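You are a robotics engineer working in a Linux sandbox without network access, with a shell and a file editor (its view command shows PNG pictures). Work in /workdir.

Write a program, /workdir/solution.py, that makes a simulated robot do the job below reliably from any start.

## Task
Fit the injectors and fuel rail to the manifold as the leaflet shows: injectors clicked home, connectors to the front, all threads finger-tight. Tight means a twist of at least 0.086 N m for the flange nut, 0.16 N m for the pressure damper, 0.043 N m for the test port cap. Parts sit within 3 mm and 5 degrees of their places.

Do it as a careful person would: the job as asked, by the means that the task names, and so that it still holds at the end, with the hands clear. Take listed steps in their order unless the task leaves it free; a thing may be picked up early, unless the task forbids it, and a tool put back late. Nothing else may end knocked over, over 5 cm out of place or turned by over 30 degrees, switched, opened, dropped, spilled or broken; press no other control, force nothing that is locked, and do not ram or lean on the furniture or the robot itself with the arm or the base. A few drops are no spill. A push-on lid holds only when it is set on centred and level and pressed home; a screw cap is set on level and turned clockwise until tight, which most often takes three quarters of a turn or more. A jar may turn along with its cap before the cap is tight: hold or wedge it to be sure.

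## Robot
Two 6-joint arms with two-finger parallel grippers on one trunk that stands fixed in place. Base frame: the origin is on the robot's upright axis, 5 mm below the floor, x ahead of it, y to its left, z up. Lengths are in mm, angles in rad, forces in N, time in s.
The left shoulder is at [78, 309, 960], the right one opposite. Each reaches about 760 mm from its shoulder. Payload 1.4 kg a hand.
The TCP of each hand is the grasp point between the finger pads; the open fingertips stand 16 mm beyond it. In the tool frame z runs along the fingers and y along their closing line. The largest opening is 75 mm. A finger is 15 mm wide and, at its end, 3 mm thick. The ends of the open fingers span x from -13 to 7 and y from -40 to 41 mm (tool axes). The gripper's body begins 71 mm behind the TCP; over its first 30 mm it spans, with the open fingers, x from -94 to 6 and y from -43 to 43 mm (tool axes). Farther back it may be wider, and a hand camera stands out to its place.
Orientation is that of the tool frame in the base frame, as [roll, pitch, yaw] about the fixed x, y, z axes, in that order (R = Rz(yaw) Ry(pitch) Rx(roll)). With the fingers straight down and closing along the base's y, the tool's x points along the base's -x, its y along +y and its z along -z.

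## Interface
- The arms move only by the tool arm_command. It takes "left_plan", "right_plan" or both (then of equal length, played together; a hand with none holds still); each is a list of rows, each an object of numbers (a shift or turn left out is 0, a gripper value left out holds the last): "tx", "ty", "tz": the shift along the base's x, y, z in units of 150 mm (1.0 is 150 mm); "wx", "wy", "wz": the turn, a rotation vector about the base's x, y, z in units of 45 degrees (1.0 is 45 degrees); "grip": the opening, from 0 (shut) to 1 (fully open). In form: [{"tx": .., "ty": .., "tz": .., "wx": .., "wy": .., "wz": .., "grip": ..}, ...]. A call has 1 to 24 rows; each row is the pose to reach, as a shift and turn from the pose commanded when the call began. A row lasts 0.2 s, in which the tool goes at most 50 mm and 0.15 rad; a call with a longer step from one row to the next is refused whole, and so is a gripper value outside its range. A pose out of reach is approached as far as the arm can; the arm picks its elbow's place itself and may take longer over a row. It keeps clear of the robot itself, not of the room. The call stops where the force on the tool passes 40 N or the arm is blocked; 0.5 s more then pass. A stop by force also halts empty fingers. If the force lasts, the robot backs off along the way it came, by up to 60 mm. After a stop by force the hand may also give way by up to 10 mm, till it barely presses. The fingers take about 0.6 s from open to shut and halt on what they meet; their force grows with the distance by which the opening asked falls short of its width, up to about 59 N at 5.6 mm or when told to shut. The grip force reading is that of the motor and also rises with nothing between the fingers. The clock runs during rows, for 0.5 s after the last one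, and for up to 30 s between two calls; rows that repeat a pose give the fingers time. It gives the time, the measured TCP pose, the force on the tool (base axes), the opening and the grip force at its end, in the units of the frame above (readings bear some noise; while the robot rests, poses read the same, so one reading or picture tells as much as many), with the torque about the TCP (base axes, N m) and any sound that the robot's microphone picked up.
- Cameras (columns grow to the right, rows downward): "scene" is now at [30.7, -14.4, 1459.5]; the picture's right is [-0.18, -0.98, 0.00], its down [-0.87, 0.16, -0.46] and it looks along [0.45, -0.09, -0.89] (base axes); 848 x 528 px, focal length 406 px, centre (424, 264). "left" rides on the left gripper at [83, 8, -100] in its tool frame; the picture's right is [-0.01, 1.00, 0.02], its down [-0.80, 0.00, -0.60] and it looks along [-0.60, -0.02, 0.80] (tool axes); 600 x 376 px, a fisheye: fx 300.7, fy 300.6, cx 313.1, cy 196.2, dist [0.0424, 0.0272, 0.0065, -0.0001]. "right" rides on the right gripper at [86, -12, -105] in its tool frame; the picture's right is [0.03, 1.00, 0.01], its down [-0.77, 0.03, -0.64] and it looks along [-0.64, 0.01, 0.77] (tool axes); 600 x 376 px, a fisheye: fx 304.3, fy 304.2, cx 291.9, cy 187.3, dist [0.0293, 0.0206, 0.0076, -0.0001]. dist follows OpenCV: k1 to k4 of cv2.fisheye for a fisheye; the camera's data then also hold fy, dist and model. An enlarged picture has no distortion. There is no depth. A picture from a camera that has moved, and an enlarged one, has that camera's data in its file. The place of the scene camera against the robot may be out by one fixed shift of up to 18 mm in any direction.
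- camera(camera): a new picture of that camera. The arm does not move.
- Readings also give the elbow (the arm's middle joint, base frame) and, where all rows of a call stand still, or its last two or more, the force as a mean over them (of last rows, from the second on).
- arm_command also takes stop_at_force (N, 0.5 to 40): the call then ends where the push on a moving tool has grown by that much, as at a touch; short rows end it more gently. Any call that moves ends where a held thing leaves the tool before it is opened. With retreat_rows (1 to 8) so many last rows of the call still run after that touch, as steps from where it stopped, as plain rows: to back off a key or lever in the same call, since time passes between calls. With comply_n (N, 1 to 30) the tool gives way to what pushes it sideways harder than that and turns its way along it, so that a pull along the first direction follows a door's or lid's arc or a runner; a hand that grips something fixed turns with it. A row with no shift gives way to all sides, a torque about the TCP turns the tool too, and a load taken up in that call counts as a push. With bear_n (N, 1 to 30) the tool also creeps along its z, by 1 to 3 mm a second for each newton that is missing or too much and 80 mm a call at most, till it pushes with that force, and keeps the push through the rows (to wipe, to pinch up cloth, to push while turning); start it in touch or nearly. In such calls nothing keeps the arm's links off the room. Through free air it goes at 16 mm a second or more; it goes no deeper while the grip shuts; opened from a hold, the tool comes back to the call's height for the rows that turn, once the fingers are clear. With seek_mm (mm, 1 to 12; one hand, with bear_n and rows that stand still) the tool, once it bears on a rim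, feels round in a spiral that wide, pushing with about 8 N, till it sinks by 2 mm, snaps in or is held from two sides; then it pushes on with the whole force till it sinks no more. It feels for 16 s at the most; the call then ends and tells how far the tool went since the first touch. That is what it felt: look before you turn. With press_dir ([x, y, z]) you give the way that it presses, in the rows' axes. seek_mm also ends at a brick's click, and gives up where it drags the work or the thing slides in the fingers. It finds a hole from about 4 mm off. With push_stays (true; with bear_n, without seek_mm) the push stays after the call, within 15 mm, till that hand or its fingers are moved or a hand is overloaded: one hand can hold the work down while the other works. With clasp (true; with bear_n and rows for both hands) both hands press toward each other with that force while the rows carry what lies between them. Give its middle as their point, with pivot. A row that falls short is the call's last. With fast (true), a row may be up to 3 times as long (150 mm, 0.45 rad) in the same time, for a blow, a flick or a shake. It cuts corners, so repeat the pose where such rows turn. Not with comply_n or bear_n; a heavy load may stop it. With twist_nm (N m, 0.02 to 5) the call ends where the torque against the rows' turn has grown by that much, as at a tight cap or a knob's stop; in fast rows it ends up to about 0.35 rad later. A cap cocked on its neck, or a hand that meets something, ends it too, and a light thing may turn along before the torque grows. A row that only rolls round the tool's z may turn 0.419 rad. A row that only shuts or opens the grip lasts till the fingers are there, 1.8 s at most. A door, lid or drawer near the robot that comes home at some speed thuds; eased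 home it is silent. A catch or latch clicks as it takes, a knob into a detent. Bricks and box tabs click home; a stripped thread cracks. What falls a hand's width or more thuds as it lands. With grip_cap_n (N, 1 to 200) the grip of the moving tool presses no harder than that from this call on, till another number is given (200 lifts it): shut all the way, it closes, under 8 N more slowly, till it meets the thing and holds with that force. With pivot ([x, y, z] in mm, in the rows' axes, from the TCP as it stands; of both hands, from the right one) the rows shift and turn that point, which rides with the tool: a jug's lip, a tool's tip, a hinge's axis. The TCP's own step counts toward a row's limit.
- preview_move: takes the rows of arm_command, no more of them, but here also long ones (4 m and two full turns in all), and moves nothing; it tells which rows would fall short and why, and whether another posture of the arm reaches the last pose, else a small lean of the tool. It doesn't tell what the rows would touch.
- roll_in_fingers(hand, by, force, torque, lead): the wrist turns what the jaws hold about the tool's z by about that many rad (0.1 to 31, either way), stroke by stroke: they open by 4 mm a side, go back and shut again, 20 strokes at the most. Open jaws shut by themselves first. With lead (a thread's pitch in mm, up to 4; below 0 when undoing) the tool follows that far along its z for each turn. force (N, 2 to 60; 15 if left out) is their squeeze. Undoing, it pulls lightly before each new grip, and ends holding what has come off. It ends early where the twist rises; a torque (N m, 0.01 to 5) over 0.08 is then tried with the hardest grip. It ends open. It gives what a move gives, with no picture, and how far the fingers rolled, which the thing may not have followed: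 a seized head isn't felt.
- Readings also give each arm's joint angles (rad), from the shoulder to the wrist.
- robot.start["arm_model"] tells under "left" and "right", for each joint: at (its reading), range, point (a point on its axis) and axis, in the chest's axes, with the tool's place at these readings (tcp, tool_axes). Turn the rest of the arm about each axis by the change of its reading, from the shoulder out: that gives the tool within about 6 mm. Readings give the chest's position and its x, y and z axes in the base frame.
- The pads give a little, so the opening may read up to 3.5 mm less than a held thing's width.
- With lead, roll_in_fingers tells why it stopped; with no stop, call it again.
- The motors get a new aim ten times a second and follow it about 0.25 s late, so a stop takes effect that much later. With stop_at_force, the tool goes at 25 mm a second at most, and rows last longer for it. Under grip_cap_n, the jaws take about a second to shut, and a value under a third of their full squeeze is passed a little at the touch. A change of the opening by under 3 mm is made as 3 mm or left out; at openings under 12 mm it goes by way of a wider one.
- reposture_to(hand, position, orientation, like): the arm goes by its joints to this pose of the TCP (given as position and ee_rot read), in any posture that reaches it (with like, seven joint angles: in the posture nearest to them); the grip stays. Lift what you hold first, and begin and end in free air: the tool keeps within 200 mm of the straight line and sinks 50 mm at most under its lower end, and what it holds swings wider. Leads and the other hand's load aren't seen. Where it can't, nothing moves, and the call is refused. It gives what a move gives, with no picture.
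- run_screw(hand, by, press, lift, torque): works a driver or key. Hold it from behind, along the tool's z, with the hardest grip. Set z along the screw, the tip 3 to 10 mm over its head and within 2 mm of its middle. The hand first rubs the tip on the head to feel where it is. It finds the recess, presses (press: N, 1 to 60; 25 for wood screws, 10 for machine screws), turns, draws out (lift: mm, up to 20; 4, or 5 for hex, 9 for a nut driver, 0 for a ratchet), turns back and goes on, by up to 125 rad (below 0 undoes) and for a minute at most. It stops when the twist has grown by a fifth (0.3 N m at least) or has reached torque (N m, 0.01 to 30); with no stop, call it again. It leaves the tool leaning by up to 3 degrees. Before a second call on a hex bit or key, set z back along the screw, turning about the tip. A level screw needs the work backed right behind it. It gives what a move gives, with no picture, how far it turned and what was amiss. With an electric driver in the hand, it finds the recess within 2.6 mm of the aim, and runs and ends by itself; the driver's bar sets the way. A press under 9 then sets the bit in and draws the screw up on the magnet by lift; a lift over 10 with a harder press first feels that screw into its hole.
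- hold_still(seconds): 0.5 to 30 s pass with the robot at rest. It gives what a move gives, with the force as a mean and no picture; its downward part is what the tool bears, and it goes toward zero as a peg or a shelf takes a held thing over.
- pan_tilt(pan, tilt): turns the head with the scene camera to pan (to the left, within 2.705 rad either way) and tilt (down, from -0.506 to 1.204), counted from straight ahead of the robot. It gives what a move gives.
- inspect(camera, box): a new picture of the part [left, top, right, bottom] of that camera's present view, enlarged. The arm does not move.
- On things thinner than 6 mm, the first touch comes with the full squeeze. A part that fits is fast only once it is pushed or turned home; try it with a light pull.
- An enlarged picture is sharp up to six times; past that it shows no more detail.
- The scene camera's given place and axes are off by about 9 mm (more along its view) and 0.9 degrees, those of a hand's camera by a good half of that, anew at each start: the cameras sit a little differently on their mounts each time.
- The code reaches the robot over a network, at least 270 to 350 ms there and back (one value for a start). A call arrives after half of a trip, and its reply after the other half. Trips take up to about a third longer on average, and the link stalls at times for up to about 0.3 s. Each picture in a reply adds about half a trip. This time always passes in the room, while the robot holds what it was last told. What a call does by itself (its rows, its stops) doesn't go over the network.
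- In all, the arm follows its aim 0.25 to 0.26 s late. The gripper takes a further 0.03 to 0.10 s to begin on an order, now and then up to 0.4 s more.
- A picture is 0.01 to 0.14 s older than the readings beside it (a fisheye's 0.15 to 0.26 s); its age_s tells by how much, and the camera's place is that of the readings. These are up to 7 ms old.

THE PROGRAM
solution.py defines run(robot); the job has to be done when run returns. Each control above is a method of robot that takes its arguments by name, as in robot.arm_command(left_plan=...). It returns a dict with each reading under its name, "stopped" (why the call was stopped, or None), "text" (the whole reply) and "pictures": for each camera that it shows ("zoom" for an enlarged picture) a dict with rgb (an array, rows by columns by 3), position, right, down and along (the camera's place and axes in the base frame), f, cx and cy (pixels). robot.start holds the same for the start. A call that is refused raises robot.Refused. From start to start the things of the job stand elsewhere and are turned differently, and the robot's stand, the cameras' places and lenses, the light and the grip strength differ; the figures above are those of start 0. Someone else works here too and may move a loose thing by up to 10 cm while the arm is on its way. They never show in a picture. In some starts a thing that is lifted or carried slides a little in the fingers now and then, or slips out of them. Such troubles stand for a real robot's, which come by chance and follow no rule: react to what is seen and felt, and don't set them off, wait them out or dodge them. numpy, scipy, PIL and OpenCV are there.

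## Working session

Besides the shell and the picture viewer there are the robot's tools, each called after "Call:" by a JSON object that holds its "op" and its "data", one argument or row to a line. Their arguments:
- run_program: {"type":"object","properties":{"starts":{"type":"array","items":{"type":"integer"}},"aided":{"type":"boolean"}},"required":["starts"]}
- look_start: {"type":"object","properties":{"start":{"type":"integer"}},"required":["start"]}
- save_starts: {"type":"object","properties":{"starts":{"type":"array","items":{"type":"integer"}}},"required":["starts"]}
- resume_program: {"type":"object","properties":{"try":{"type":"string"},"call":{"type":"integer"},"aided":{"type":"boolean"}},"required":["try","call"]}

Start 0 reads:
time: 0.0
left_position: [282.4, 430.7, 1024.0]
left_ee_rot: [3.133, 0.002, -3.138]
left_ft_force: [-0.2, 0.4, 0.8]
left_ft_torque: [0.01, 0.0, -0.03]
left_gripper_width: 74.9
left_grip_force: 0.1
left_joint angles: [-0.454, 0.101, 0.0, 1.543, 1.492, 1.578, -0.449]
left_elbow: [101.9, 319.9, 1222.9]
right_position: [235.0, -490.1, 1027.8]
right_ee_rot: [-3.129, 0.002, 3.14]
right_ft_force: [-0.1, -1.2, 0.3]
right_ft_torque: [-0.02, 0.03, 0.01]
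right_gripper_width: 74.9
right_grip_force: 0.0
right_joint angles: [-0.71, 0.075, 0.0, 1.557, 1.501, 1.58, -0.709]
right_elbow: [90.0, -326.3, 1223.0]
chest position: [-0.1, 0.0, 959.9]
chest axes: [[1.0, -0.0002, 0.0], [0.0002, 1.0, 0.0], [0.0, 0.0, 1.0]]
head pan, tilt: [-0.185, 1.089]
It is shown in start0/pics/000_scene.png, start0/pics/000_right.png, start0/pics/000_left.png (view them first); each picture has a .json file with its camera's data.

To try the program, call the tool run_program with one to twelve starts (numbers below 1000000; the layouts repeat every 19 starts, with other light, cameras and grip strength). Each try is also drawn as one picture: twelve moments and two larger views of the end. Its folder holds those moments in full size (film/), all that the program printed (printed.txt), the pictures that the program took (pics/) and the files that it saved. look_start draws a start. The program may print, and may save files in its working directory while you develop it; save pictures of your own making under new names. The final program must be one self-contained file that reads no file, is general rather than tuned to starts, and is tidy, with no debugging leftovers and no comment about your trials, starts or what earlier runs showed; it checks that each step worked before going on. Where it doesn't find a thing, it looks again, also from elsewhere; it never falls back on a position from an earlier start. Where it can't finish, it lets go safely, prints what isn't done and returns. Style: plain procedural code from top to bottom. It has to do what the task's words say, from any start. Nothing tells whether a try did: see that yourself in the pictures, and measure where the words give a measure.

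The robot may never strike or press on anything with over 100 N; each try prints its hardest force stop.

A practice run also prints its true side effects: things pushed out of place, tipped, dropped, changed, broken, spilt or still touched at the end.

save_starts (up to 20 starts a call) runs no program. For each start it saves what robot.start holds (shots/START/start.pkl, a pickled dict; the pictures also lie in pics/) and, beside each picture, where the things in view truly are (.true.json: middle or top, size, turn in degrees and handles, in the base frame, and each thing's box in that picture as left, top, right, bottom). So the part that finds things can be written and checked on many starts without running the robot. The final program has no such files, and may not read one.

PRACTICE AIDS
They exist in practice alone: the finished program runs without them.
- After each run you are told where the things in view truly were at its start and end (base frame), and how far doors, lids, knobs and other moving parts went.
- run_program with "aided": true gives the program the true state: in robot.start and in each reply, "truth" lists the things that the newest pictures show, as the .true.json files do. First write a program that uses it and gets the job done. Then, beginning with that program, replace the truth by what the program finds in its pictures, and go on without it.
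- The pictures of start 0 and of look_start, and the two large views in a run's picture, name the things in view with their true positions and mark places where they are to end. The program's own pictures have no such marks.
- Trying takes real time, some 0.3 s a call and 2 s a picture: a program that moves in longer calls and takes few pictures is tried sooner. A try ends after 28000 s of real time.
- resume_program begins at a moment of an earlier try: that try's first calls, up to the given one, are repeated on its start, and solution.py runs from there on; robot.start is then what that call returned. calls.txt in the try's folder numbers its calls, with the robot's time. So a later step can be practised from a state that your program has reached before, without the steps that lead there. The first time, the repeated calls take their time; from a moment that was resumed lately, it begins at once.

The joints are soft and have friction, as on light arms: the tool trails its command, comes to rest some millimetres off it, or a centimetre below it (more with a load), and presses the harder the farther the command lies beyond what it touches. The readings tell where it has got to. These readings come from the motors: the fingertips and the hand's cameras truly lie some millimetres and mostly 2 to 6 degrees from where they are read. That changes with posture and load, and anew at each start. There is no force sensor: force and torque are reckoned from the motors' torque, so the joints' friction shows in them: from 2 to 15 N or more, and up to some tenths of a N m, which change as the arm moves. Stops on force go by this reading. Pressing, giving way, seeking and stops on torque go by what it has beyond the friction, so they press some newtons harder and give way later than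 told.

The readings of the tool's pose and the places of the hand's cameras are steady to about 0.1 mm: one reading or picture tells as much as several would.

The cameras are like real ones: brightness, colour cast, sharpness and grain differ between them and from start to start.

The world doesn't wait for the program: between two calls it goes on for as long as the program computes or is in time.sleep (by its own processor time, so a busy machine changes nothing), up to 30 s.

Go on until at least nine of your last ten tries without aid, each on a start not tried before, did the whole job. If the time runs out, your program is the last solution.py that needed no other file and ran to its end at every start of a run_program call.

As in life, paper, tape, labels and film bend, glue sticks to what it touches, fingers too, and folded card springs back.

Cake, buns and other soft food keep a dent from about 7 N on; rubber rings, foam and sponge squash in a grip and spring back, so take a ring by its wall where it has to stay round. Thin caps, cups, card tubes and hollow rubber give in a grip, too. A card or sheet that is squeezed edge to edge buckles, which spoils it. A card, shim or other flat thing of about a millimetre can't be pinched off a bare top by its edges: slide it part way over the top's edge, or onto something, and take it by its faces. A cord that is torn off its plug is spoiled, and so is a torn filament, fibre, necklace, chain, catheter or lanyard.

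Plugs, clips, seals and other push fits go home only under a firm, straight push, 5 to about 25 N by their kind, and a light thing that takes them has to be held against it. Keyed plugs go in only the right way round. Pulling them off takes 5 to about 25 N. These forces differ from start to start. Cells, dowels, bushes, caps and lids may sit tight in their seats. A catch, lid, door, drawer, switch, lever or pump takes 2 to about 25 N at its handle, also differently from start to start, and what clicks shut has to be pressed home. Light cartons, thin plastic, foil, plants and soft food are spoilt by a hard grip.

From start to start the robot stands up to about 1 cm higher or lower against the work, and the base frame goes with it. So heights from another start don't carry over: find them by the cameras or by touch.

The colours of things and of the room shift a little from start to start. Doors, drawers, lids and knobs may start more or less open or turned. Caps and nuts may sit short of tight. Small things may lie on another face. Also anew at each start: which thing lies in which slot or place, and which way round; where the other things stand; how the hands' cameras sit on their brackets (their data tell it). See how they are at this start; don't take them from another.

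```bash
cd /workdir; ls -laR . | head -60; cat start0/pics/*.json; nproc; free -g; python3 -V
```

```text
.:
total 16
drwxr-xr-x  4 agent agent 4096 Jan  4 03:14 .
drwxr-xr-x 22 root  root  4096 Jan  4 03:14 ..
drwxr-xr-x  2 agent agent 4096 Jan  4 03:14 pics
drwxr-xr-x  3 agent agent 4096 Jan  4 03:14 start0

./pics:
total 8
drwxr-xr-x 2 agent agent 4096 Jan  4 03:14 .
drwxr-xr-x 4 agent agent 4096 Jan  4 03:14 ..

./start0:
total 12
drwxr-xr-x 3 agent agent 4096 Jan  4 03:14 .
drwxr-xr-x 4 agent agent 4096 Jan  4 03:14 ..
drwxr-xr-x 2 agent agent 4096 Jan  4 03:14 pics

./start0/pics:
total 1236
drwxr-xr-x 2 agent agent   4096 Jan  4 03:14 .
drwxr-xr-x 3 agent agent   4096 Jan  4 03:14 ..
-rw-r--r-- 1 agent agent    272 Jan  1  1970 000_left.json
-rw-r--r-- 1 agent agent 308970 Jan  1  1970 000_left.png
-rw-r--r-- 1 agent agent    273 Jan  1  1970 000_right.json
-rw-r--r-- 1 agent agent 310869 Jan  1  1970 000_right.png
-rw-r--r-- 1 agent agent    196 Jan  1  1970 000_scene.json
-rw-r--r-- 1 agent agent 621536 Jan  1  1970 000_scene.png
{"position": [197.8, 437.3, 1124.9], "right": [0.0051, 0.9999, -0.0102], "down": [0.8019, 0.002, 0.5975], "along": [0.5975, -0.0112, -0.8019], "f": 300.7, "cx": 313.1, "cy": 196.2, "fy": 300.6, "dist": [0.0424, 0.0272, 0.0065, -0.0001], "model": "fisheye", "age_s": 0.192}{"position": [148.4, -499.6, 1132.4], "right": [-0.0331, 0.9992, -0.0218], "down": [0.7684, 0.0394, 0.6388], "along": [0.6391, 0.0044, -0.7691], "f": 304.3, "cx": 291.9, "cy": 187.3, "fy": 304.2, "dist": [0.0293, 0.0206, 0.0076, -0.0001], "model": "fisheye", "age_s": 0.22}{"position": [30.7, -14.4, 1459.5], "right": [-0.1843, -0.9829, 0.0], "down": [-0.8713, 0.1633, -0.4628], "along": [0.4549, -0.0853, -0.8865], "f": 405.6, "cx": 424.0, "cy": 264.0, "age_s": 0.086}2
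               total        used        free      shared  buff/cache   available
Mem:               3           0           3           0           0           3
Swap:              0           0           0
Python 3.13.15
```

View /workdir/start0/pics/000_scene.png

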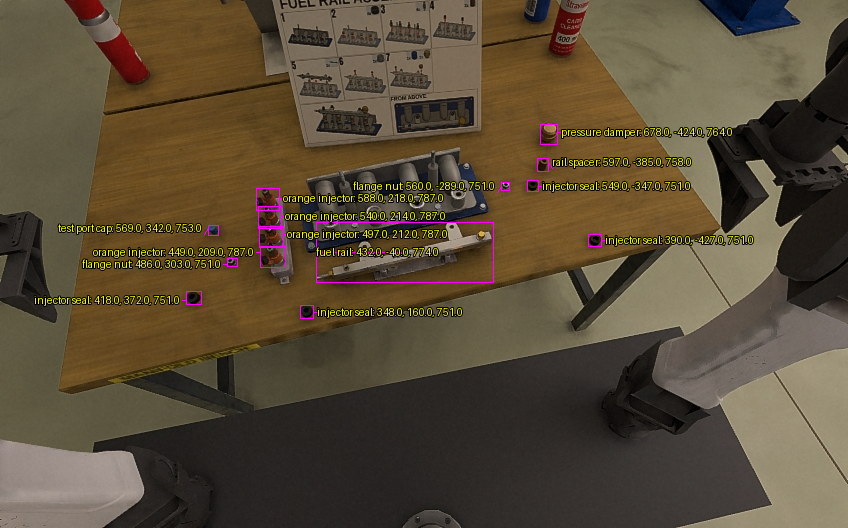

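View /workdir/start0/pics/000_right.png

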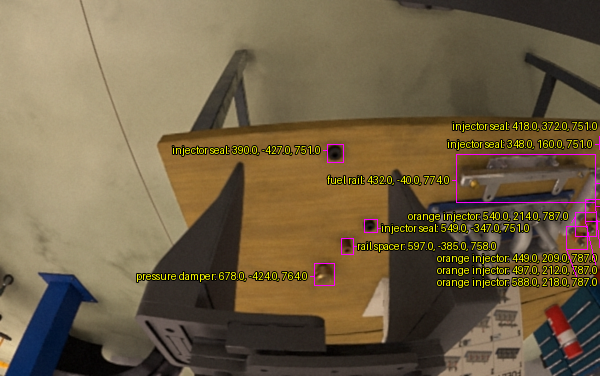

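View /workdir/start0/pics/000_left.png

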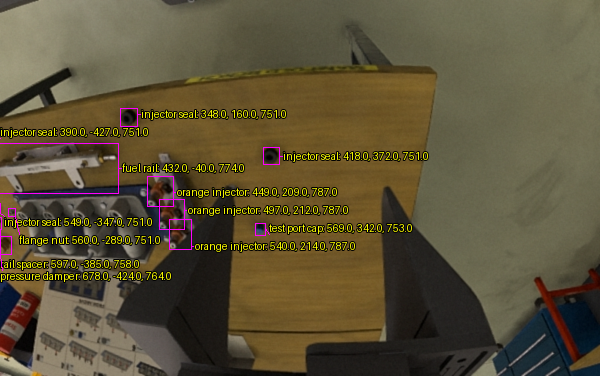

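```bash
cd /workdir; cat > solution.py <<'EOF'
import pickle
def run(robot):
    s = robot.start
    print({k:v for k,v in s.items() if k not in ('pictures',)})
    r = robot.inspect(camera='scene', box=[270,0,490,150])
    print(r['text'])
    r = robot.inspect(camera='scene', box=[290,130,510,290])
    r = robot.pan_tilt(pan=-0.1, tilt=0.75)
    print(r['text'])
    print(r.keys())
    r = robot.camera(camera='scene')
    print(r['text'])
EOF
```

```text
(no output)
```

Call:
{"op": "run_program", "data": {
  "starts": [0],
  "aided": true
}}

```text
start 0: the program ran to its end; ended at 3 s after 4 calls; force stops 0; side effects: none; picture: runs/001_start0/film.png
truly, at the start (base frame, mm): injector seal middle [549.0, -347.0, 751.0], turned -7.0 degrees; injector seal middle [390.0, -427.0, 751.0], turned 133.0 degrees; injector seal middle [348.0, 160.0, 751.0], turned -17.0 degrees; injector seal middle [418.0, 372.0, 751.0], turned -152.0 degrees; fuel rail middle [432.0, -40.0, 774.0], turned -86.0 degrees; rail spacer middle [597.0, -385.0, 758.0], turned 137.0 degrees; orange injector middle [449.0, 209.0, 787.0], turned -156.0 degrees; orange injector middle [497.0, 212.0, 787.0], turned -168.0 degrees; orange injector middle [540.0, 214.0, 787.0], turned -150.0 degrees; orange injector middle [588.0, 218.0, 787.0], turned -164.0 degrees; flange nut middle [486.0, 303.0, 751.0], turned -73.0 degrees; flange nut middle [560.0, -289.0, 751.0], turned 144.0 degrees; pressure damper middle [678.0, -424.0, 764.0], turned -84.0 degrees; test port cap middle [569.0, 342.0, 753.0], turned 171.0 degrees
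truly, at the end (base frame, mm): injector seal middle [549.0, -347.0, 751.0], turned -7.0 degrees; injector seal middle [390.0, -427.0, 751.0], turned 133.0 degrees; injector seal middle [348.0, 160.0, 751.0], turned -17.0 degrees; injector seal middle [418.0, 372.0, 751.0], turned -152.0 degrees; fuel rail middle [432.0, -40.0, 774.0], turned -86.0 degrees; rail spacer middle [597.0, -385.0, 758.0], turned 137.0 degrees; orange injector middle [449.0, 209.0, 787.0], turned -156.0 degrees; orange injector middle [497.0, 212.0, 787.0], turned -168.0 degrees; orange injector middle [540.0, 214.0, 787.0], turned -150.0 degrees; orange injector middle [588.0, 218.0, 787.0], turned -164.0 degrees; flange nut middle [486.0, 303.0, 751.0], turned -73.0 degrees; flange nut middle [560.0, -289.0, 751.0], turned 144.0 degrees; pressure damper middle [678.0, -424.0, 764.0], turned -84.0 degrees; test port cap middle [569.0, 342.0, 753.0], turned 171.0 degrees
3589, 1.53589], [0.03491, 3.10669], [-2.05949, 2.05949]], 'point': [[60.0, 300.0, -40.9], [78.0, 308.7, 0.0], [78.0, 308.7, 0.0], [102.0, 320.4, 262.6], [325.6, 429.3, 304.4], [361.5, 446.8, 230.6], [326.0, 429.8, 195.1]], 'axis': [[0.0, 0.0, -1.0], [-0.4379, 0.899, 0.0], [0.0, 0.0, 0.0], [-0.4379, 0.899, 0.0], [-0.4379, 0.899, 0.0], [0.899, 0.4379, 0.005], [-0.0017, -0.0079, 1.0]], 'slides': [False, False, False, False, False, False, False], 'tcp': [282.2, 430.7, 64.1], 'tool_axes': [[-1.0, -0.004, -0.0017], [-0.004, 1.0, 0.0079], [0.0017, 0.0079, -1.0]]}, 'right': {'at': [-0.70983, 0.0747, 0.0, 1.55753, 1.50046, 1.579, -0.70825], 'range': [[-2.58309, 3.01942], [-1.53589, 2.05949], [0.0, 0.0], [0.03491, 3.05433], [-1.53589, 1.53589], [0.03491, 3.10669], [-2.05949, 2.05949]], 'point': [[60.0, -300.0, -40.9], [75.2, -313.0,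 0.0], [75.2, -313.0, 0.0], [90.1, -325.8, 263.3], [278.4, -487.6, 308.1], [308.8, -513.8, 234.5], [278.9, -488.5, 198.8]], 'axis': [[0.0, 0.0, 1.0], [0.6517, 0.7585, 0.0], [0.0, 0.0, 0.0], [0.6517, 0.7585, 0.0], [0.6517, 0.7585, 0.0], [-0.7584, 0.6517, -0.0091], [0.0015, -0.0122, -0.9999]], 'slides': [False, False, False, False, False, False, False], 'tcp': [235.1, -490.0, 67.8], 'tool_axes': [[-1.0, 0.0016, -0.0015], [0.0016, 0.9999, -0.0122], [0.0015, -0.0122, -0.9999]]}}}
3.52 times; it has an f, cx and cy of its own
time: 2.5
left_position: [282.3, 430.9, 1023.9]
left_ee_rot: [3.133, 0.002, -3.136]
left_ft_force: [0.6, -0.1, 0.8]
left_ft_torque: [0.02, 0.01, 0.0]
left_gripper_width: 74.9
left_grip_force: 0.1
left_joint angles: [-0.454, 0.101, 0.0, 1.543, 1.492, 1.578, -0.449]
left_elbow: [101.9, 319.9, 1222.9]
right_position: [235.1, -490.1, 1027.8]
right_ee_rot: [-3.129, 0.002, 3.14]
right_ft_force: [0.3, -0.8, 0.5]
right_ft_torque: [0.0, -0.02, -0.05]
right_gripper_width: 74.9
right_grip_force: 0.1
right_joint angles: [-0.71, 0.075, 0.0, 1.557, 1.501, 1.58, -0.709]
right_elbow: [90.0, -326.3, 1223.0]
chest position: [-0.1, 0.0, 959.9]
chest axes: [[1.0, 0.0, 0.0], [0.0, 1.0, 0.0], [0.0, 0.0, 1.0]]
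head pan, tilt: [-0.098, 0.749]
dict_keys(['stopped', 'text', 'time', 'left_position', 'left_ee_rot', 'left_ft_force', 'left_ft_torque', 'left_gripper_width', 'left_grip_force', 'left_joint angles', 'left_elbow', 'right_position', 'right_ee_rot', 'right_ft_force', 'right_ft_torque', 'right_gripper_width', 'right_grip_force', 'right_joint angles', 'right_elbow', 'chest position', 'chest axes', 'head pan, tilt', 'truth', 'pictures'])
taken
```

Call:
{"op": "save_starts", "data": {
  "starts": [0,1,2,3,4,5,6,7,8,9,10,11,12,13,14,15,16,17,18]
}}

```text
shots/0: start.pkl, pics/000_scene.true.json, pics/000_right.true.json, pics/000_left.true.json
shots/1: start.pkl, pics/000_scene.true.json, pics/000_right.true.json, pics/000_left.true.json
shots/2: start.pkl, pics/000_scene.true.json, pics/000_right.true.json, pics/000_left.true.json
shots/3: start.pkl, pics/000_scene.true.json, pics/000_right.true.json, pics/000_left.true.json
shots/4: start.pkl, pics/000_scene.true.json, pics/000_right.true.json, pics/000_left.true.json
shots/5: start.pkl, pics/000_scene.true.json, pics/000_right.true.json, pics/000_left.true.json
shots/6: start.pkl, pics/000_scene.true.json, pics/000_right.true.json, pics/000_left.true.json
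shots/7: start.pkl, pics/000_scene.true.json, pics/000_right.true.json, pics/000_left.true.json
shots/8: start.pkl, pics/000_scene.true.json, pics/000_right.true.json, pics/000_left.true.json
shots/9: start.pkl, pics/000_scene.true.json, pics/000_right.true.json, pics/000_left.true.json
shots/10: start.pkl, pics/000_scene.true.json, pics/000_right.true.json, pics/000_left.true.json
shots/11: start.pkl, pics/000_scene.true.json, pics/000_right.true.json, pics/000_left.true.json
shots/12: start.pkl, pics/000_scene.true.json, pics/000_right.true.json, pics/000_left.true.json
shots/13: start.pkl, pics/000_scene.true.json, pics/000_right.true.json, pics/000_left.true.json
shots/14: start.pkl, pics/000_scene.true.json, pics/000_right.true.json, pics/000_left.true.json
shots/15: start.pkl, pics/000_scene.true.json, pics/000_right.true.json, pics/000_left.true.json
shots/16: start.pkl, pics/000_scene.true.json, pics/000_right.true.json, pics/000_left.true.json
shots/17: start.pkl, pics/000_scene.true.json, pics/000_right.true.json, pics/000_left.true.json
shots/18: start.pkl, pics/000_scene.true.json, pics/000_right.true.json, pics/000_left.true.json
```

```bash
cd /workdir; ls -R runs/001_start0; cat runs/001_start0/printed.txt | head -c 5000; echo; cat runs/001_start0/calls.txt; cat shots/0/pics/000_scene.true.json; pip list 2>/dev/null
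```

```text
runs/001_start0:
calls.txt
film
film.png
pics
printed.txt
solution.py

runs/001_start0/film:
00_0s.png
01_0s.png
02_0s.png
03_3s.png
04_3s.png
05_3s.png
06_3s.png
07_3s.png
08_3s.png
09_3s.png
10_3s.png
11_3s.png

runs/001_start0/pics:
000_left.json
000_left.png
000_right.json
000_right.png
000_scene.json
000_scene.png
001_zoom.json
001_zoom.png
002_zoom.json
002_zoom.png
004_scene.json
004_scene.png
{'stopped': None, 'text': 'time: 0.0\nleft_position: [282.4, 430.7, 1024.0]\nleft_ee_rot: [3.133, 0.002, -3.138]\nleft_ft_force: [-0.2, 0.4, 0.8]\nleft_ft_torque: [0.01, 0.0, -0.03]\nleft_gripper_width: 74.9\nleft_grip_force: 0.1\nleft_joint angles: [-0.454, 0.101, 0.0, 1.543, 1.492, 1.578, -0.449]\nleft_elbow: [101.9, 319.9, 1222.9]\nright_position: [235.0, -490.1, 1027.8]\nright_ee_rot: [-3.129, 0.002, 3.14]\nright_ft_force: [-0.1, -1.2, 0.3]\nright_ft_torque: [-0.02, 0.03, 0.01]\nright_gripper_width: 74.9\nright_grip_force: 0.0\nright_joint angles: [-0.71, 0.075, 0.0, 1.557, 1.501, 1.58, -0.709]\nright_elbow: [90.0, -326.3, 1223.0]\nchest position: [-0.1, 0.0, 959.9]\nchest axes: [[1.0, -0.0002, 0.0], [0.0002, 1.0, 0.0], [0.0, 0.0, 1.0]]\nhead pan, tilt: [-0.185, 1.089]', 'time': 0.0, 'left_position': [282.4, 430.7, 1024.0], 'left_ee_rot': [3.133, 0.002, -3.138], 'left_ft_force': [-0.2, 0.4, 0.8], 'left_ft_torque': [0.01, 0.0, -0.03], 'left_gripper_width': 74.9, 'left_grip_force': 0.1, 'left_joint angles': [-0.454, 0.101, 0.0, 1.543, 1.492, 1.578, -0.449], 'left_elbow': [101.9, 319.9, 1222.9], 'right_position': [235.0, -490.1, 1027.8], 'right_ee_rot': [-3.129, 0.002, 3.14], 'right_ft_force': [-0.1, -1.2, 0.3], 'right_ft_torque': [-0.02, 0.03, 0.01], 'right_gripper_width': 74.9, 'right_grip_force': 0.0, 'right_joint angles': [-0.71, 0.075, 0.0, 1.557, 1.501, 1.58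, -0.709], 'right_elbow': [90.0, -326.3, 1223.0], 'chest position': [-0.1, 0.0, 959.9], 'chest axes': [[1.0, -0.0002, 0.0], [0.0002, 1.0, 0.0], [0.0, 0.0, 1.0]], 'head pan, tilt': [-0.185, 1.089], 'truth': [{'name': 'injector seal', 'centre': [549.0, -347.0, 751.0], 'size': [22.0, 22.0, 12.0], 'yaw': -7.0, 'tilt': 0, 'foot_top_z': [745.0, 757.0]}, {'name': 'injector seal', 'centre': [390.0, -427.0, 751.0], 'size': [22.0, 22.0, 12.0], 'yaw': 133.0, 'tilt': 0, 'foot_top_z': [745.0, 757.0]}, {'name': 'injector seal', 'centre': [348.0, 160.0, 751.0], 'size': [22.0, 22.0, 12.0], 'yaw': -17.0, 'tilt': 0, 'foot_top_z': [745.0, 757.0]}, {'name': 'injector seal', 'centre': [418.0, 372.0, 751.0], 'size': [22.0, 22.0, 12.0], 'yaw': -152.0, 'tilt': 0, 'foot_top_z': [745.0, 757.0]}, {'name': 'fuel rail', 'centre': [432.0, -40.0, 774.0], 'size': [347.0, 61.0, 47.0], 'yaw': -86.0, 'tilt': 0, 'foot_top_z': [750.0, 797.0]}, {'name': 'rail spacer', 'centre': [597.0, -385.0, 758.0], 'size': [19.0, 19.0, 25.0], 'yaw': 137.0, 'tilt': 0, 'foot_top_z': [745.0, 770.0]}, {'name': 'orange injector', 'centre': [449.0, 209.0, 787.0], 'size': [21.0, 37.0, 74.0], 'yaw': -156.0, 'tilt': 0, 'foot_top_z': [750.0, 824.0]}, {'name': 'orange injector', 'centre': [497.0, 212.0, 787.0], 'size': [21.0, 37.0, 74.0], 'yaw': -168.0, 'tilt': 0, 'foot_top_z': [750.0, 824.0]}, {'name': 'orange injector', 'centre': [540.0, 214.0, 787.0], 'size': [21.0, 37.0, 74.0], 'yaw': -150.0, 'tilt': 0, 'foot_top_z': [750.0, 824.0]}, {'name': 'orange injector', 'centre': [588.0, 218.0, 787.0], 'size': [21.0, 37.0, 74.0], 'yaw': -164.0, 'tilt': 0, 'foot_top_z': [750.0, 824.0]}, {'name': 'flange nut', 'centre': [486.0, 303.0, 751.0], 'size': [17.0, 17.0, 10.0], 'yaw': -73.0, 'tilt': 0, 'foot_top_z': [745.0, 756.0]}, {'name': 'flange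 nut', 'centre': [560.0, -289.0, 751.0], 'size': [17.0, 17.0, 10.0], 'yaw': 144.0, 'tilt': 0, 'foot_top_z': [745.0, 756.0]}, {'name': 'pressure damper', 'centre': [678.0, -424.0, 764.0], 'size': [39.0, 39.0, 38.0], 'yaw': -84.0, 'tilt': 0, 'foot_top_z': [745.0, 783.0]}, {'name': 'test port cap', 'centre': [569.0, 342.0, 753.0], 'size': [15.0, 15.0, 16.0], 'yaw': 171.0, 'tilt': 0, 'foot_top_z': [745.0, 761.0]}], 'arm_model': {'left': {'at': [-0.45326, 0.10123, 0.0, 1.54339, 1.49208, 1.57725, -0.44925], 'range': [[-2.58309, 3.01942], [-1.53589, 2.05949], [0.0, 0.0], [0.03491, 3.05433], [-1.53589, 1.53589], [0.03491, 3.10669], [-2.05949, 2.05949]], 'point': [[60.0, 300.0, -40.9], [78.0, 308.7, 0.0], [78.0, 308.7, 0.0], [102.0, 320.4, 262.6], [325.6, 429.3, 304.4], [361.5, 446.8, 230.6], [326.0, 429.8, 195.1]], 'axis': [[0.0, 0.0, -1.0], [-0.4379, 0.899, 0.0], [0.0, 0.0, 0.0], [-0.4379, 0.899, 0.0], [-0.4379, 0.899, 0.0], [0.899, 0.4379, 0.005], [-0.0017, -0.0079, 1.0]], 'slides': [False, False, False, False, False, False, False], 'tcp': [282.2, 430.7, 64.1], 'tool_axes': [[-1.0, -0.004, -0.0017], [-0.004, 1.0, 0.0079], [0.0017, 0.0079, -1.0]]}, 'right': {'at': [-0.70983, 0.0747, 0.0, 1.55753, 1.50046, 1.579, -0.70825], 'range': [[-2.58309, 3.01942], [-1.53589, 2.05949], [0.0, 0.0], [0.03491, 3.05433], [-1.53589, 1.53589], [0.03491, 3.10669], [-2.05949, 2.05949]], 'point': [[60.0, -300.0, -40.9], [75.2, -313.0, 0.0], [75.2, -313.0, 0.0], [90.1, -325.8, 263.3], [278.4, -487.6, 308.1], [308.8, -513.8, 234.5], [278.9, -488.5, 198.8]], 'axis': [[0.0, 0.0, 1.0], [0.6517, 0.7585, 0.0], [0.0, 0.0, 0.0], [0.6517, 0.7585, 0.0], [0.6517, 0.7585, 0.0], [-0.7584, 0.6517, -0.0091], [0.0015, -0.0122, -0.9999]], 'slides': [False, False, False, False, False, False, False], 'tcp': [235.1, -490.0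, 67.
1 0.3 s inspect
2 0.8 s inspect
3 2.5 s pan_tilt
4 2.9 s camera
{"time_s": 0.0, "things": [{"name": "injector seal", "centre": [549.0, -347.0, 751.0], "size": [22.0, 22.0, 12.0], "yaw": -7.0, "tilt": 0, "foot_top_z": [745.0, 757.0], "box": [527, 180, 538, 191]}, {"name": "injector seal", "centre": [390.0, -427.0, 751.0], "size": [22.0, 22.0, 12.0], "yaw": 133.0, "tilt": 0, "foot_top_z": [745.0, 757.0], "box": [588, 234, 601, 246]}, {"name": "injector seal", "centre": [348.0, 160.0, 751.0], "size": [22.0, 22.0, 12.0], "yaw": -17.0, "tilt": 0, "foot_top_z": [745.0, 757.0], "box": [300, 305, 313, 318]}, {"name": "injector seal", "centre": [418.0, 372.0, 751.0], "size": [22.0, 22.0, 12.0], "yaw": -152.0, "tilt": 0, "foot_top_z": [745.0, 757.0], "box": [186, 291, 201, 304]}, {"name": "fuel rail", "centre": [432.0, -40.0, 774.0], "size": [347.0, 61.0, 47.0], "yaw": -86.0, "tilt": 0, "foot_top_z": [750.0, 797.0], "box": [316, 222, 493, 282]}, {"name": "rail spacer", "centre": [597.0, -385.0, 758.0], "size": [19.0, 19.0, 25.0], "yaw": 137.0, "tilt": 0, "foot_top_z": [745.0, 770.0], "box": [537, 158, 548, 171]}, {"name": "orange injector", "centre": [449.0, 209.0, 787.0], "size": [21.0, 37.0, 74.0], "yaw": -156.0, "tilt": 0, "foot_top_z": [750.0, 824.0], "box": [260, 246, 285, 267]}, {"name": "orange injector", "centre": [497.0, 212.0, 787.0], "size": [21.0, 37.0, 74.0], "yaw": -168.0, "tilt": 0, "foot_top_z": [750.0, 824.0], "box": [259, 226, 283, 247]}, {"name": "orange injector", "centre": [540.0, 214.0, 787.0], "size": [21.0, 37.0, 74.0], "yaw": -150.0, "tilt": 0, "foot_top_z": [750.0, 824.0], "box": [258, 206, 281, 228]}, {"name": "orange injector", "centre": [588.0, 218.0, 787.0], "size": [21.0, 37.0, 74.0], "yaw": -164.0, "tilt": 0, "foot_top_z": [750.0, 824.0], "box":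 [256, 188, 279, 210]}, {"name": "flange nut", "centre": [486.0, 303.0, 751.0], "size": [17.0, 17.0, 10.0], "yaw": -73.0, "tilt": 0, "foot_top_z": [745.0, 756.0], "box": [227, 258, 237, 266]}, {"name": "flange nut", "centre": [560.0, -289.0, 751.0], "size": [17.0, 17.0, 10.0], "yaw": 144.0, "tilt": 0, "foot_top_z": [745.0, 756.0], "box": [501, 182, 509, 190]}, {"name": "pressure damper", "centre": [678.0, -424.0, 764.0], "size": [39.0, 39.0, 38.0], "yaw": -84.0, "tilt": 0, "foot_top_z": [745.0, 783.0], "box": [540, 124, 557, 144]}, {"name": "test port cap", "centre": [569.0, 342.0, 753.0], "size": [15.0, 15.0, 16.0], "yaw": 171.0, "tilt": 0, "foot_top_z": [745.0, 761.0], "box": [208, 225, 218, 235]}]}
```

View /workdir/runs/001_start0/film.png

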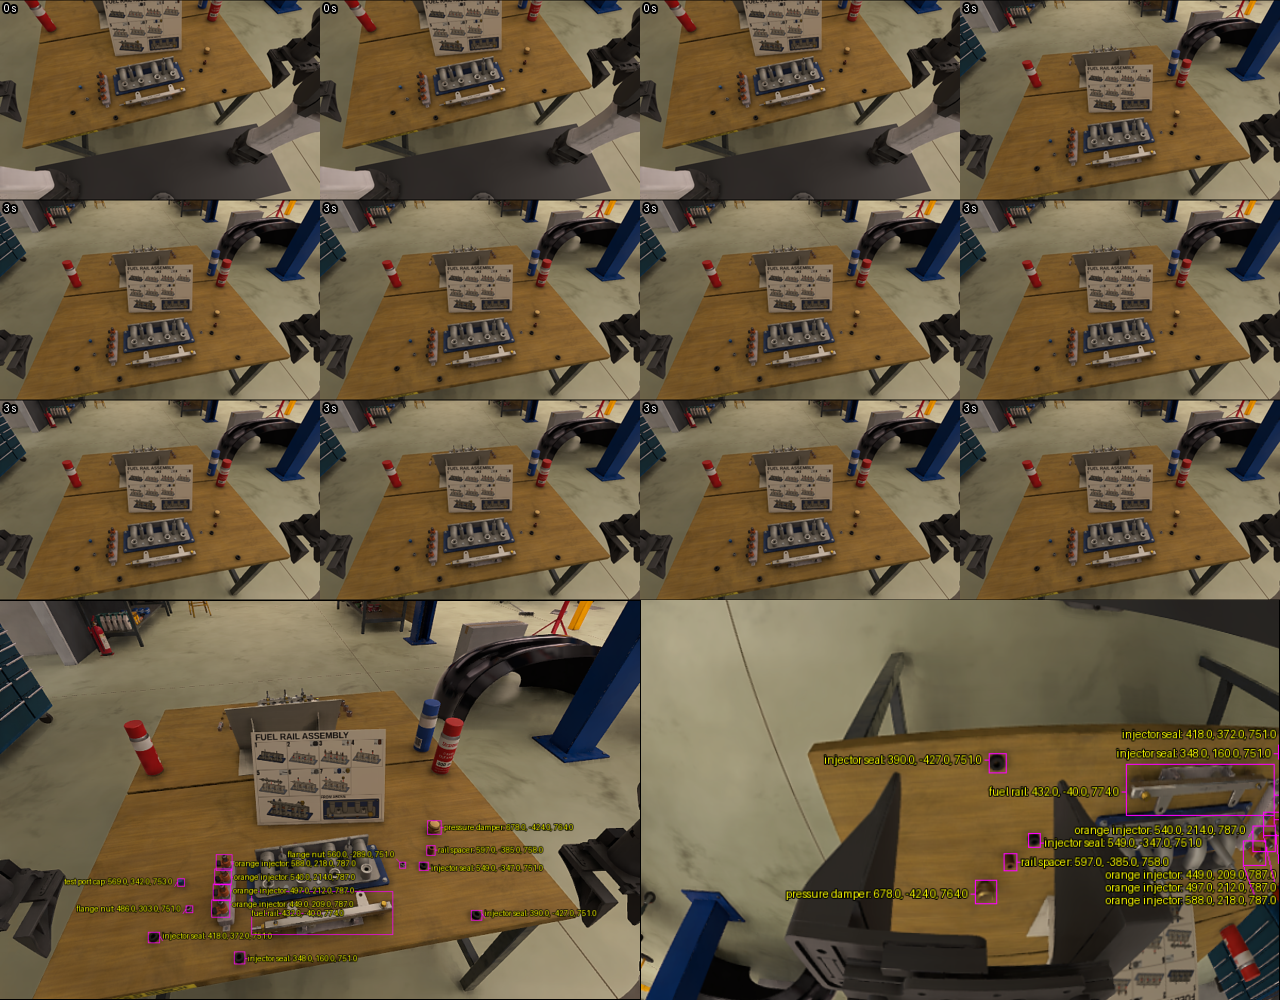

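View /workdir/runs/001_start0/pics/001_zoom.png

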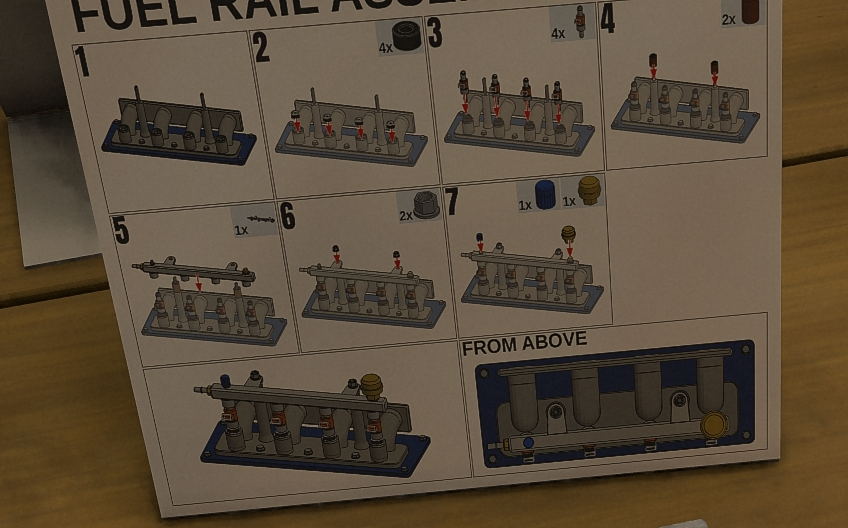

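View /workdir/runs/001_start0/pics/002_zoom.png

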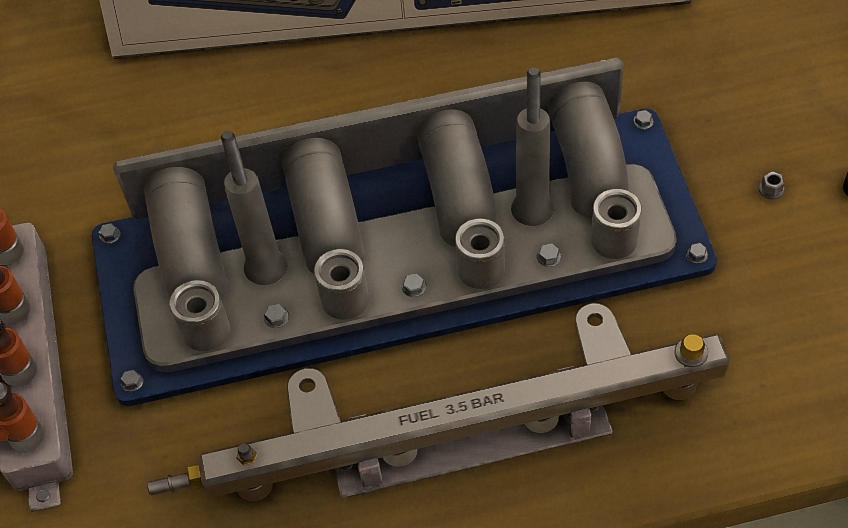

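```bash
cd /workdir; python3 -c "
import json
for s in range(19):
    seen={}
    for c in ('scene','left','right'):
        d=json.load(open(f'shots/{s}/pics/000_{c}.true.json'))
        for t in d['things']:
            seen[(t['name'],tuple(t['centre']))]=t
    print('--- start',s,len(seen))
    for k in sorted(seen):
        t=seen[k]
        print('   ',t['name'],t['centre'],t['size'],t['yaw'],t['tilt'],t['foot_top_z'], {a:b for a,b in t.items() if a not in ('name','centre','size','yaw','tilt','foot_top_z','box')} or '')
" | awk '{printf "%s\n",$0}' | sed 's/\.0//g' | head -150
python3 -c "
from PIL import Image
W=Image.new('RGB',(848*2,528*3))
for k in range(3):
  W=Image.new('RGB',(848*2,528*3))
  for i in range(6):
    s=1+k*6+i
    W.paste(Image.open(f'shots/{s}/pics/000_scene.png'),((i%2)*848,(i//2)*528))
  W.save(f'pics/m{k}.png')
"
```

```text
--- start 0 14
    flange nut [486, 303, 751] [17, 17, 10] -73 0 [745, 756] 
    flange nut [560, -289, 751] [17, 17, 10] 144 0 [745, 756] 
    fuel rail [432, -40, 774] [347, 61, 47] -86 0 [750, 797] 
    injector seal [348, 160, 751] [22, 22, 12] -17 0 [745, 757] 
    injector seal [390, -427, 751] [22, 22, 12] 133 0 [745, 757] 
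    injector seal [418, 372, 751] [22, 22, 12] -152 0 [745, 757] 
    injector seal [549, -347, 751] [22, 22, 12] -7 0 [745, 757] 
    orange injector [449, 209, 787] [21, 37, 74] -156 0 [750, 824] 
    orange injector [497, 212, 787] [21, 37, 74] -168 0 [750, 824] 
    orange injector [540, 214, 787] [21, 37, 74] -150 0 [750, 824] 
    orange injector [588, 218, 787] [21, 37, 74] -164 0 [750, 824] 
    pressure damper [678, -424, 764] [39, 39, 38] -84 0 [745, 783] 
    rail spacer [597, -385, 758] [19, 19, 25] 137 0 [745, 770] 
    test port cap [569, 342, 753] [15, 15, 16] 171 0 [745, 761] 
--- start 1 13
    flange nut [509, -121, 744] [17, 17, 10] -77 0 [739, 749] 
    fuel rail [386, -313, 767] [347, 61, 47] -134 0 [744, 791] 
    injector seal [263, -486, 745] [22, 22, 12] -64 0 [739, 751] 
    injector seal [436, -148, 745] [22, 22, 12] -172 0 [739, 751] 
    injector seal [651, -125, 745] [22, 22, 12] -173 0 [739, 751] 
    injector seal [689, -4, 745] [22, 22, 12] 76 0 [739, 751] 
    orange injector [582, -159, 781] [21, 37, 74] 156 0 [744, 818] 
    orange injector [617, -192, 781] [21, 37, 74] 144 0 [744, 818] 
    orange injector [647, -223, 781] [21, 37, 74] 162 0 [744, 818] 
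    orange injector [682, -256, 781] [21, 37, 74] 148 0 [744, 818] 
    pressure damper [331, -582, 757] [39, 39, 38] -37 0 [739, 776] 
    rail spacer [182, -569, 751] [19, 19, 25] 84 0 [739, 764] 
    rail spacer [340, -276, 751] [19, 19, 25] -21 0 [739, 764] 
--- start 2 15
    flange nut [495, -515, 737] [17, 17, 10] 12 0 [732, 742] 
    flange nut [543, 240, 737] [17, 17, 10] 86 0 [732, 742] 
    fuel rail [398, -132, 760] [347, 61, 47] -97 0 [737, 784] 
    injector seal [317, -249, 738] [22, 22, 12] -5 0 [732, 744] 
    injector seal [323, -443, 738] [22, 22, 12] -85 0 [732, 744] 
    injector seal [504, 194, 738] [22, 22, 12] 0 0 [732, 744] 
    injector seal [697, 116, 738] [22, 22, 12] -57 0 [732, 744] 
    orange injector [406, 130, 741] [21, 37, 74] -132 90 [730, 753] 
    orange injector [507, 105, 774] [21, 37, 74] -179 0 [737, 811] 
    orange injector [550, 99, 774] [21, 37, 74] -161 0 [737, 811] 
    orange injector [598, 94, 774] [21, 37, 74] -175 0 [737, 811] 
    pressure damper [367, -366, 751] [39, 39, 38] -75 0 [732, 769] 
    rail spacer [362, -502, 744] [19, 19, 25] 119 0 [732, 757] 
    rail spacer [493, -368, 744] [19, 19, 25] 19 0 [732, 757] 
    test port cap [456, 207, 740] [15, 15, 16] 55 0 [732, 748] 
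--- start 3 15
    flange nut [564, 417, 739] [17, 17, 10] 171 0 [734, 744] 
    flange nut [598, 325, 739] [17, 17, 10] -94 0 [734, 744] 
    fuel rail [378, 51, 762] [347, 61, 47] -86 0 [739, 786] 
    injector seal [421, 415, 740] [22, 22, 12] -143 0 [734, 746] 
    injector seal [454, -291, 740] [22, 22, 12] -98 0 [734, 746] 
    injector seal [484, -213, 740] [22, 22, 12] 88 0 [734, 746] 
    injector seal [602, 254, 740] [22, 22, 12] -10 0 [734, 746] 
    orange injector [394, 300, 776] [21, 37, 74] -156 0 [739, 813] 
    orange injector [441, 304, 776] [21, 37, 74] -168 0 [739, 813] 
    orange injector [485, 306, 776] [21, 37, 74] -150 0 [739, 813] 
    orange injector [532, 310, 776] [21, 37, 74] -164 0 [739, 813] 
    pressure damper [350, -276, 753] [39, 39, 38] 172 0 [734, 771] 
    rail spacer [452, -189, 746] [19, 19, 25] 179 0 [734, 759] 
    rail spacer [638, -45, 746] [19, 19, 25] -128 0 [734, 759] 
    test port cap [332, -125, 742] [15, 15, 16] 165 0 [734, 750] 
--- start 4 14
    flange nut [360, 474, 748] [17, 17, 10] -111 0 [743, 753] 
    flange nut [568, 496, 748] [17, 17, 10] 116 0 [743, 753] 
    fuel rail [331, 50, 771] [347, 61, 47] -91 0 [748, 795] 
    injector seal [370, -321, 749] [22, 22, 12] 144 0 [743, 755] 
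    injector seal [435, -188, 749] [22, 22, 12] -23 0 [743, 755] 
    injector seal [453, -264, 749] [22, 22, 12] 109 0 [743, 755] 
    injector seal [607, 305, 749] [22, 22, 12] -89 0 [743, 755] 
    orange injector [367, 297, 785] [21, 37, 74] -161 0 [748, 822] 
    orange injector [415, 297, 785] [21, 37, 74] -173 0 [748, 822] 
    orange injector [458, 296, 785] [21, 37, 74] -155 0 [748, 822] 
    orange injector [506, 296, 785] [21, 37, 74] -169 0 [748, 822] 
    pressure damper [566, -135, 761] [39, 39, 38] -78 0 [743, 780] 
    rail spacer [620, -113, 755] [19, 19, 25] -72 0 [743, 768] 
    test port cap [389, 456, 751] [15, 15, 16] -155 0 [743, 759] 
--- start 5 15
    flange nut [427, -222, 747] [17, 17, 10] 160 0 [741, 752] 
    flange nut [466, 340, 747] [17, 17, 10] 105 0 [741, 752] 
    fuel rail [341, 11, 770] [347, 61, 47] -86 0 [746, 793] 
    injector seal [240, 166, 747] [22, 22, 12] -115 0 [741, 753] 
    injector seal [265, 35, 747] [22, 22, 12] -7 0 [741, 753] 
    injector seal [320, 494, 747] [22, 22, 12] -32 0 [741, 753] 
    injector seal [493, -232, 747] [22, 22, 12] -37 0 [741, 753] 
    orange injector [356, 260, 783] [21, 37, 74] -156 0 [746, 820] 
    orange injector [403, 264, 783] [21, 37, 74] -168 0 [746, 820] 
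    orange injector [446, 267, 783] [21, 37, 74] -150 0 [746, 820] 
    orange injector [494, 271, 783] [21, 37, 74] -164 0 [746, 820] 
    pressure damper [572, -277, 760] [39, 39, 38] 55 0 [741, 779] 
    rail spacer [295, -182, 754] [19, 19, 25] -71 0 [741, 766] 
    rail spacer [675, -262, 754] [19, 19, 25] 133 0 [741, 766] 
    test port cap [363, -365, 749] [15, 15, 16] -59 0 [741, 757] 
--- start 6 15
    flange nut [308, -181, 743] [17, 17, 10] 100 0 [738, 748] 
    flange nut [700, -540, 743] [17, 17, 10] -102 0 [738, 748] 
    fuel rail [378, -165, 766] [347, 61, 47] -94 0 [743, 790] 
    injector seal [301, -426, 744] [22, 22, 12] -5 0 [738, 750] 
    injector seal [328, -563, 744] [22, 22, 12] -116 0 [738, 750] 
    injector seal [376, -508, 744] [22, 22, 12] -22 0 [738, 750] 
    injector seal [439, 296, 744] [22, 22, 12] 175 0 [738, 750] 
    orange injector [426, 80, 780] [21, 37, 74] -164 0 [743, 817] 
    orange injector [474, 77, 780] [21, 37, 74] -176 0 [743, 817] 
    orange injector [517, 74, 780] [21, 37, 74] -158 0 [743, 817] 
    orange injector [565, 72, 780] [21, 37, 74] -172 0 [743, 817] 
    pressure damper [600, -272, 756] [39, 39, 38] -59 0 [738, 775] 
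    rail spacer [504, -391, 750] [19, 19, 25] 67 0 [738, 763] 
    rail spacer [638, 38, 750] [19, 19, 25] -120 0 [738, 763] 
    test port cap [642, -258, 746] [15, 15, 16] 147 0 [738, 754] 
--- start 7 15
    flange nut [408, 379, 747] [17, 17, 10] -108 0 [742, 753] 
    fuel rail [360, -16, 771] [347, 61, 47] -92 0 [747, 794] 
    injector seal [301, -44, 748] [22, 22, 12] -58 0 [742, 754] 
    injector seal [302, 285, 748] [22, 22, 12] 14 0 [742, 754] 
    injector seal [328, 380, 748] [22, 22, 12] 106 0 [742, 754] 
    injector seal [626, -213, 748] [22, 22, 12] 153 0 [742, 754] 
    leaflet [788, -143, 875] [420, 193, 265] -98 0 [742, 1007] 
    orange injector [402, 230, 784] [21, 37, 74] -162 0 [747, 821] 
    orange injector [450, 229, 784] [21, 37, 74] -174 0 [747, 821] 
    orange injector [493, 226, 784] [21, 37, 74] -156 0 [747, 821] 
    orange injector [541, 225, 784] [21, 37, 74] -170 0 [747, 821] 
    pressure damper [431, -234, 761] [39, 39, 38] 65 0 [742, 780] 
    rail spacer [390, -446, 755] [19, 19, 25] -64 0 [742, 767] 
    rail spacer [465, -428, 755] [19, 19, 25] 104 0 [742, 767] 
    test port cap [486, -363, 750] [15, 15, 16] 38 0 [742, 758] 
--- start 8 14
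    flange nut [348, 170, 746] [17, 17, 10] -129 0 [741, 751] 
    flange nut [664, -119, 746] [17, 17, 10] -1 0 [741, 751] 
    fuel rail [405, -87, 769] [347, 61, 47] -87 0 [746, 793] 
    injector seal [348, 357, 747] [22, 22, 12] 163 0 [741, 753] 
    injector seal [382, 296, 747] [22, 22, 12] -119 0 [741, 753] 
    injector seal [405, -382, 747] [22, 22, 12] -121 0 [741, 753] 
    injector seal [433, 222, 747] [22, 22, 12] 111 0 [741, 753] 
    orange injector [389, 143, 751] [21, 37, 74] 7 90 [739, 763] 
    orange injector [472, 165, 783] [21, 37, 74] -169 0 [746, 820] 
    orange injector [515, 167, 783] [21, 37, 74] -151 0 [746, 820] 
    orange injector [563, 170, 783] [21, 37, 74] -165 0 [746, 820] 
    pressure damper [694, -275, 760] [39, 39, 38] -163 0 [741, 778] 
    rail spacer [462, -362, 753] [19, 19, 25] -106 0 [741, 766] 
    rail spacer [781, -357, 753] [19, 19, 25] 79 0 [741, 766] 
--- start 9 15
    flange nut [331, 252, 741] [17, 17, 10] 118 0 [735, 746] 
    flange nut [458, -431, 741] [17, 17, 10] -61 0 [735, 746] 
    fuel rail [345, -88, 764] [347, 61, 47] -97 0 [740, 787] 
    injector seal [328, -454, 741] [22, 22, 12] 167 0 [735, 747] 
    injector seal [334, 119, 741] [22, 22, 12] -90 0 [735, 747] 
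    injector seal [422, 298, 741] [22, 22, 12] 20 0 [735, 747] 
    injector seal [674, 178, 741] [22, 22, 12] -118 0 [735, 747] 
    orange injector [389, 156, 777] [21, 37, 74] 83 7 [738, 816] 
    orange injector [455, 149, 777] [21, 37, 74] -179 0 [740, 814] 
    orange injector [498, 143, 777] [21, 37, 74] -161 0 [740, 814] 
```

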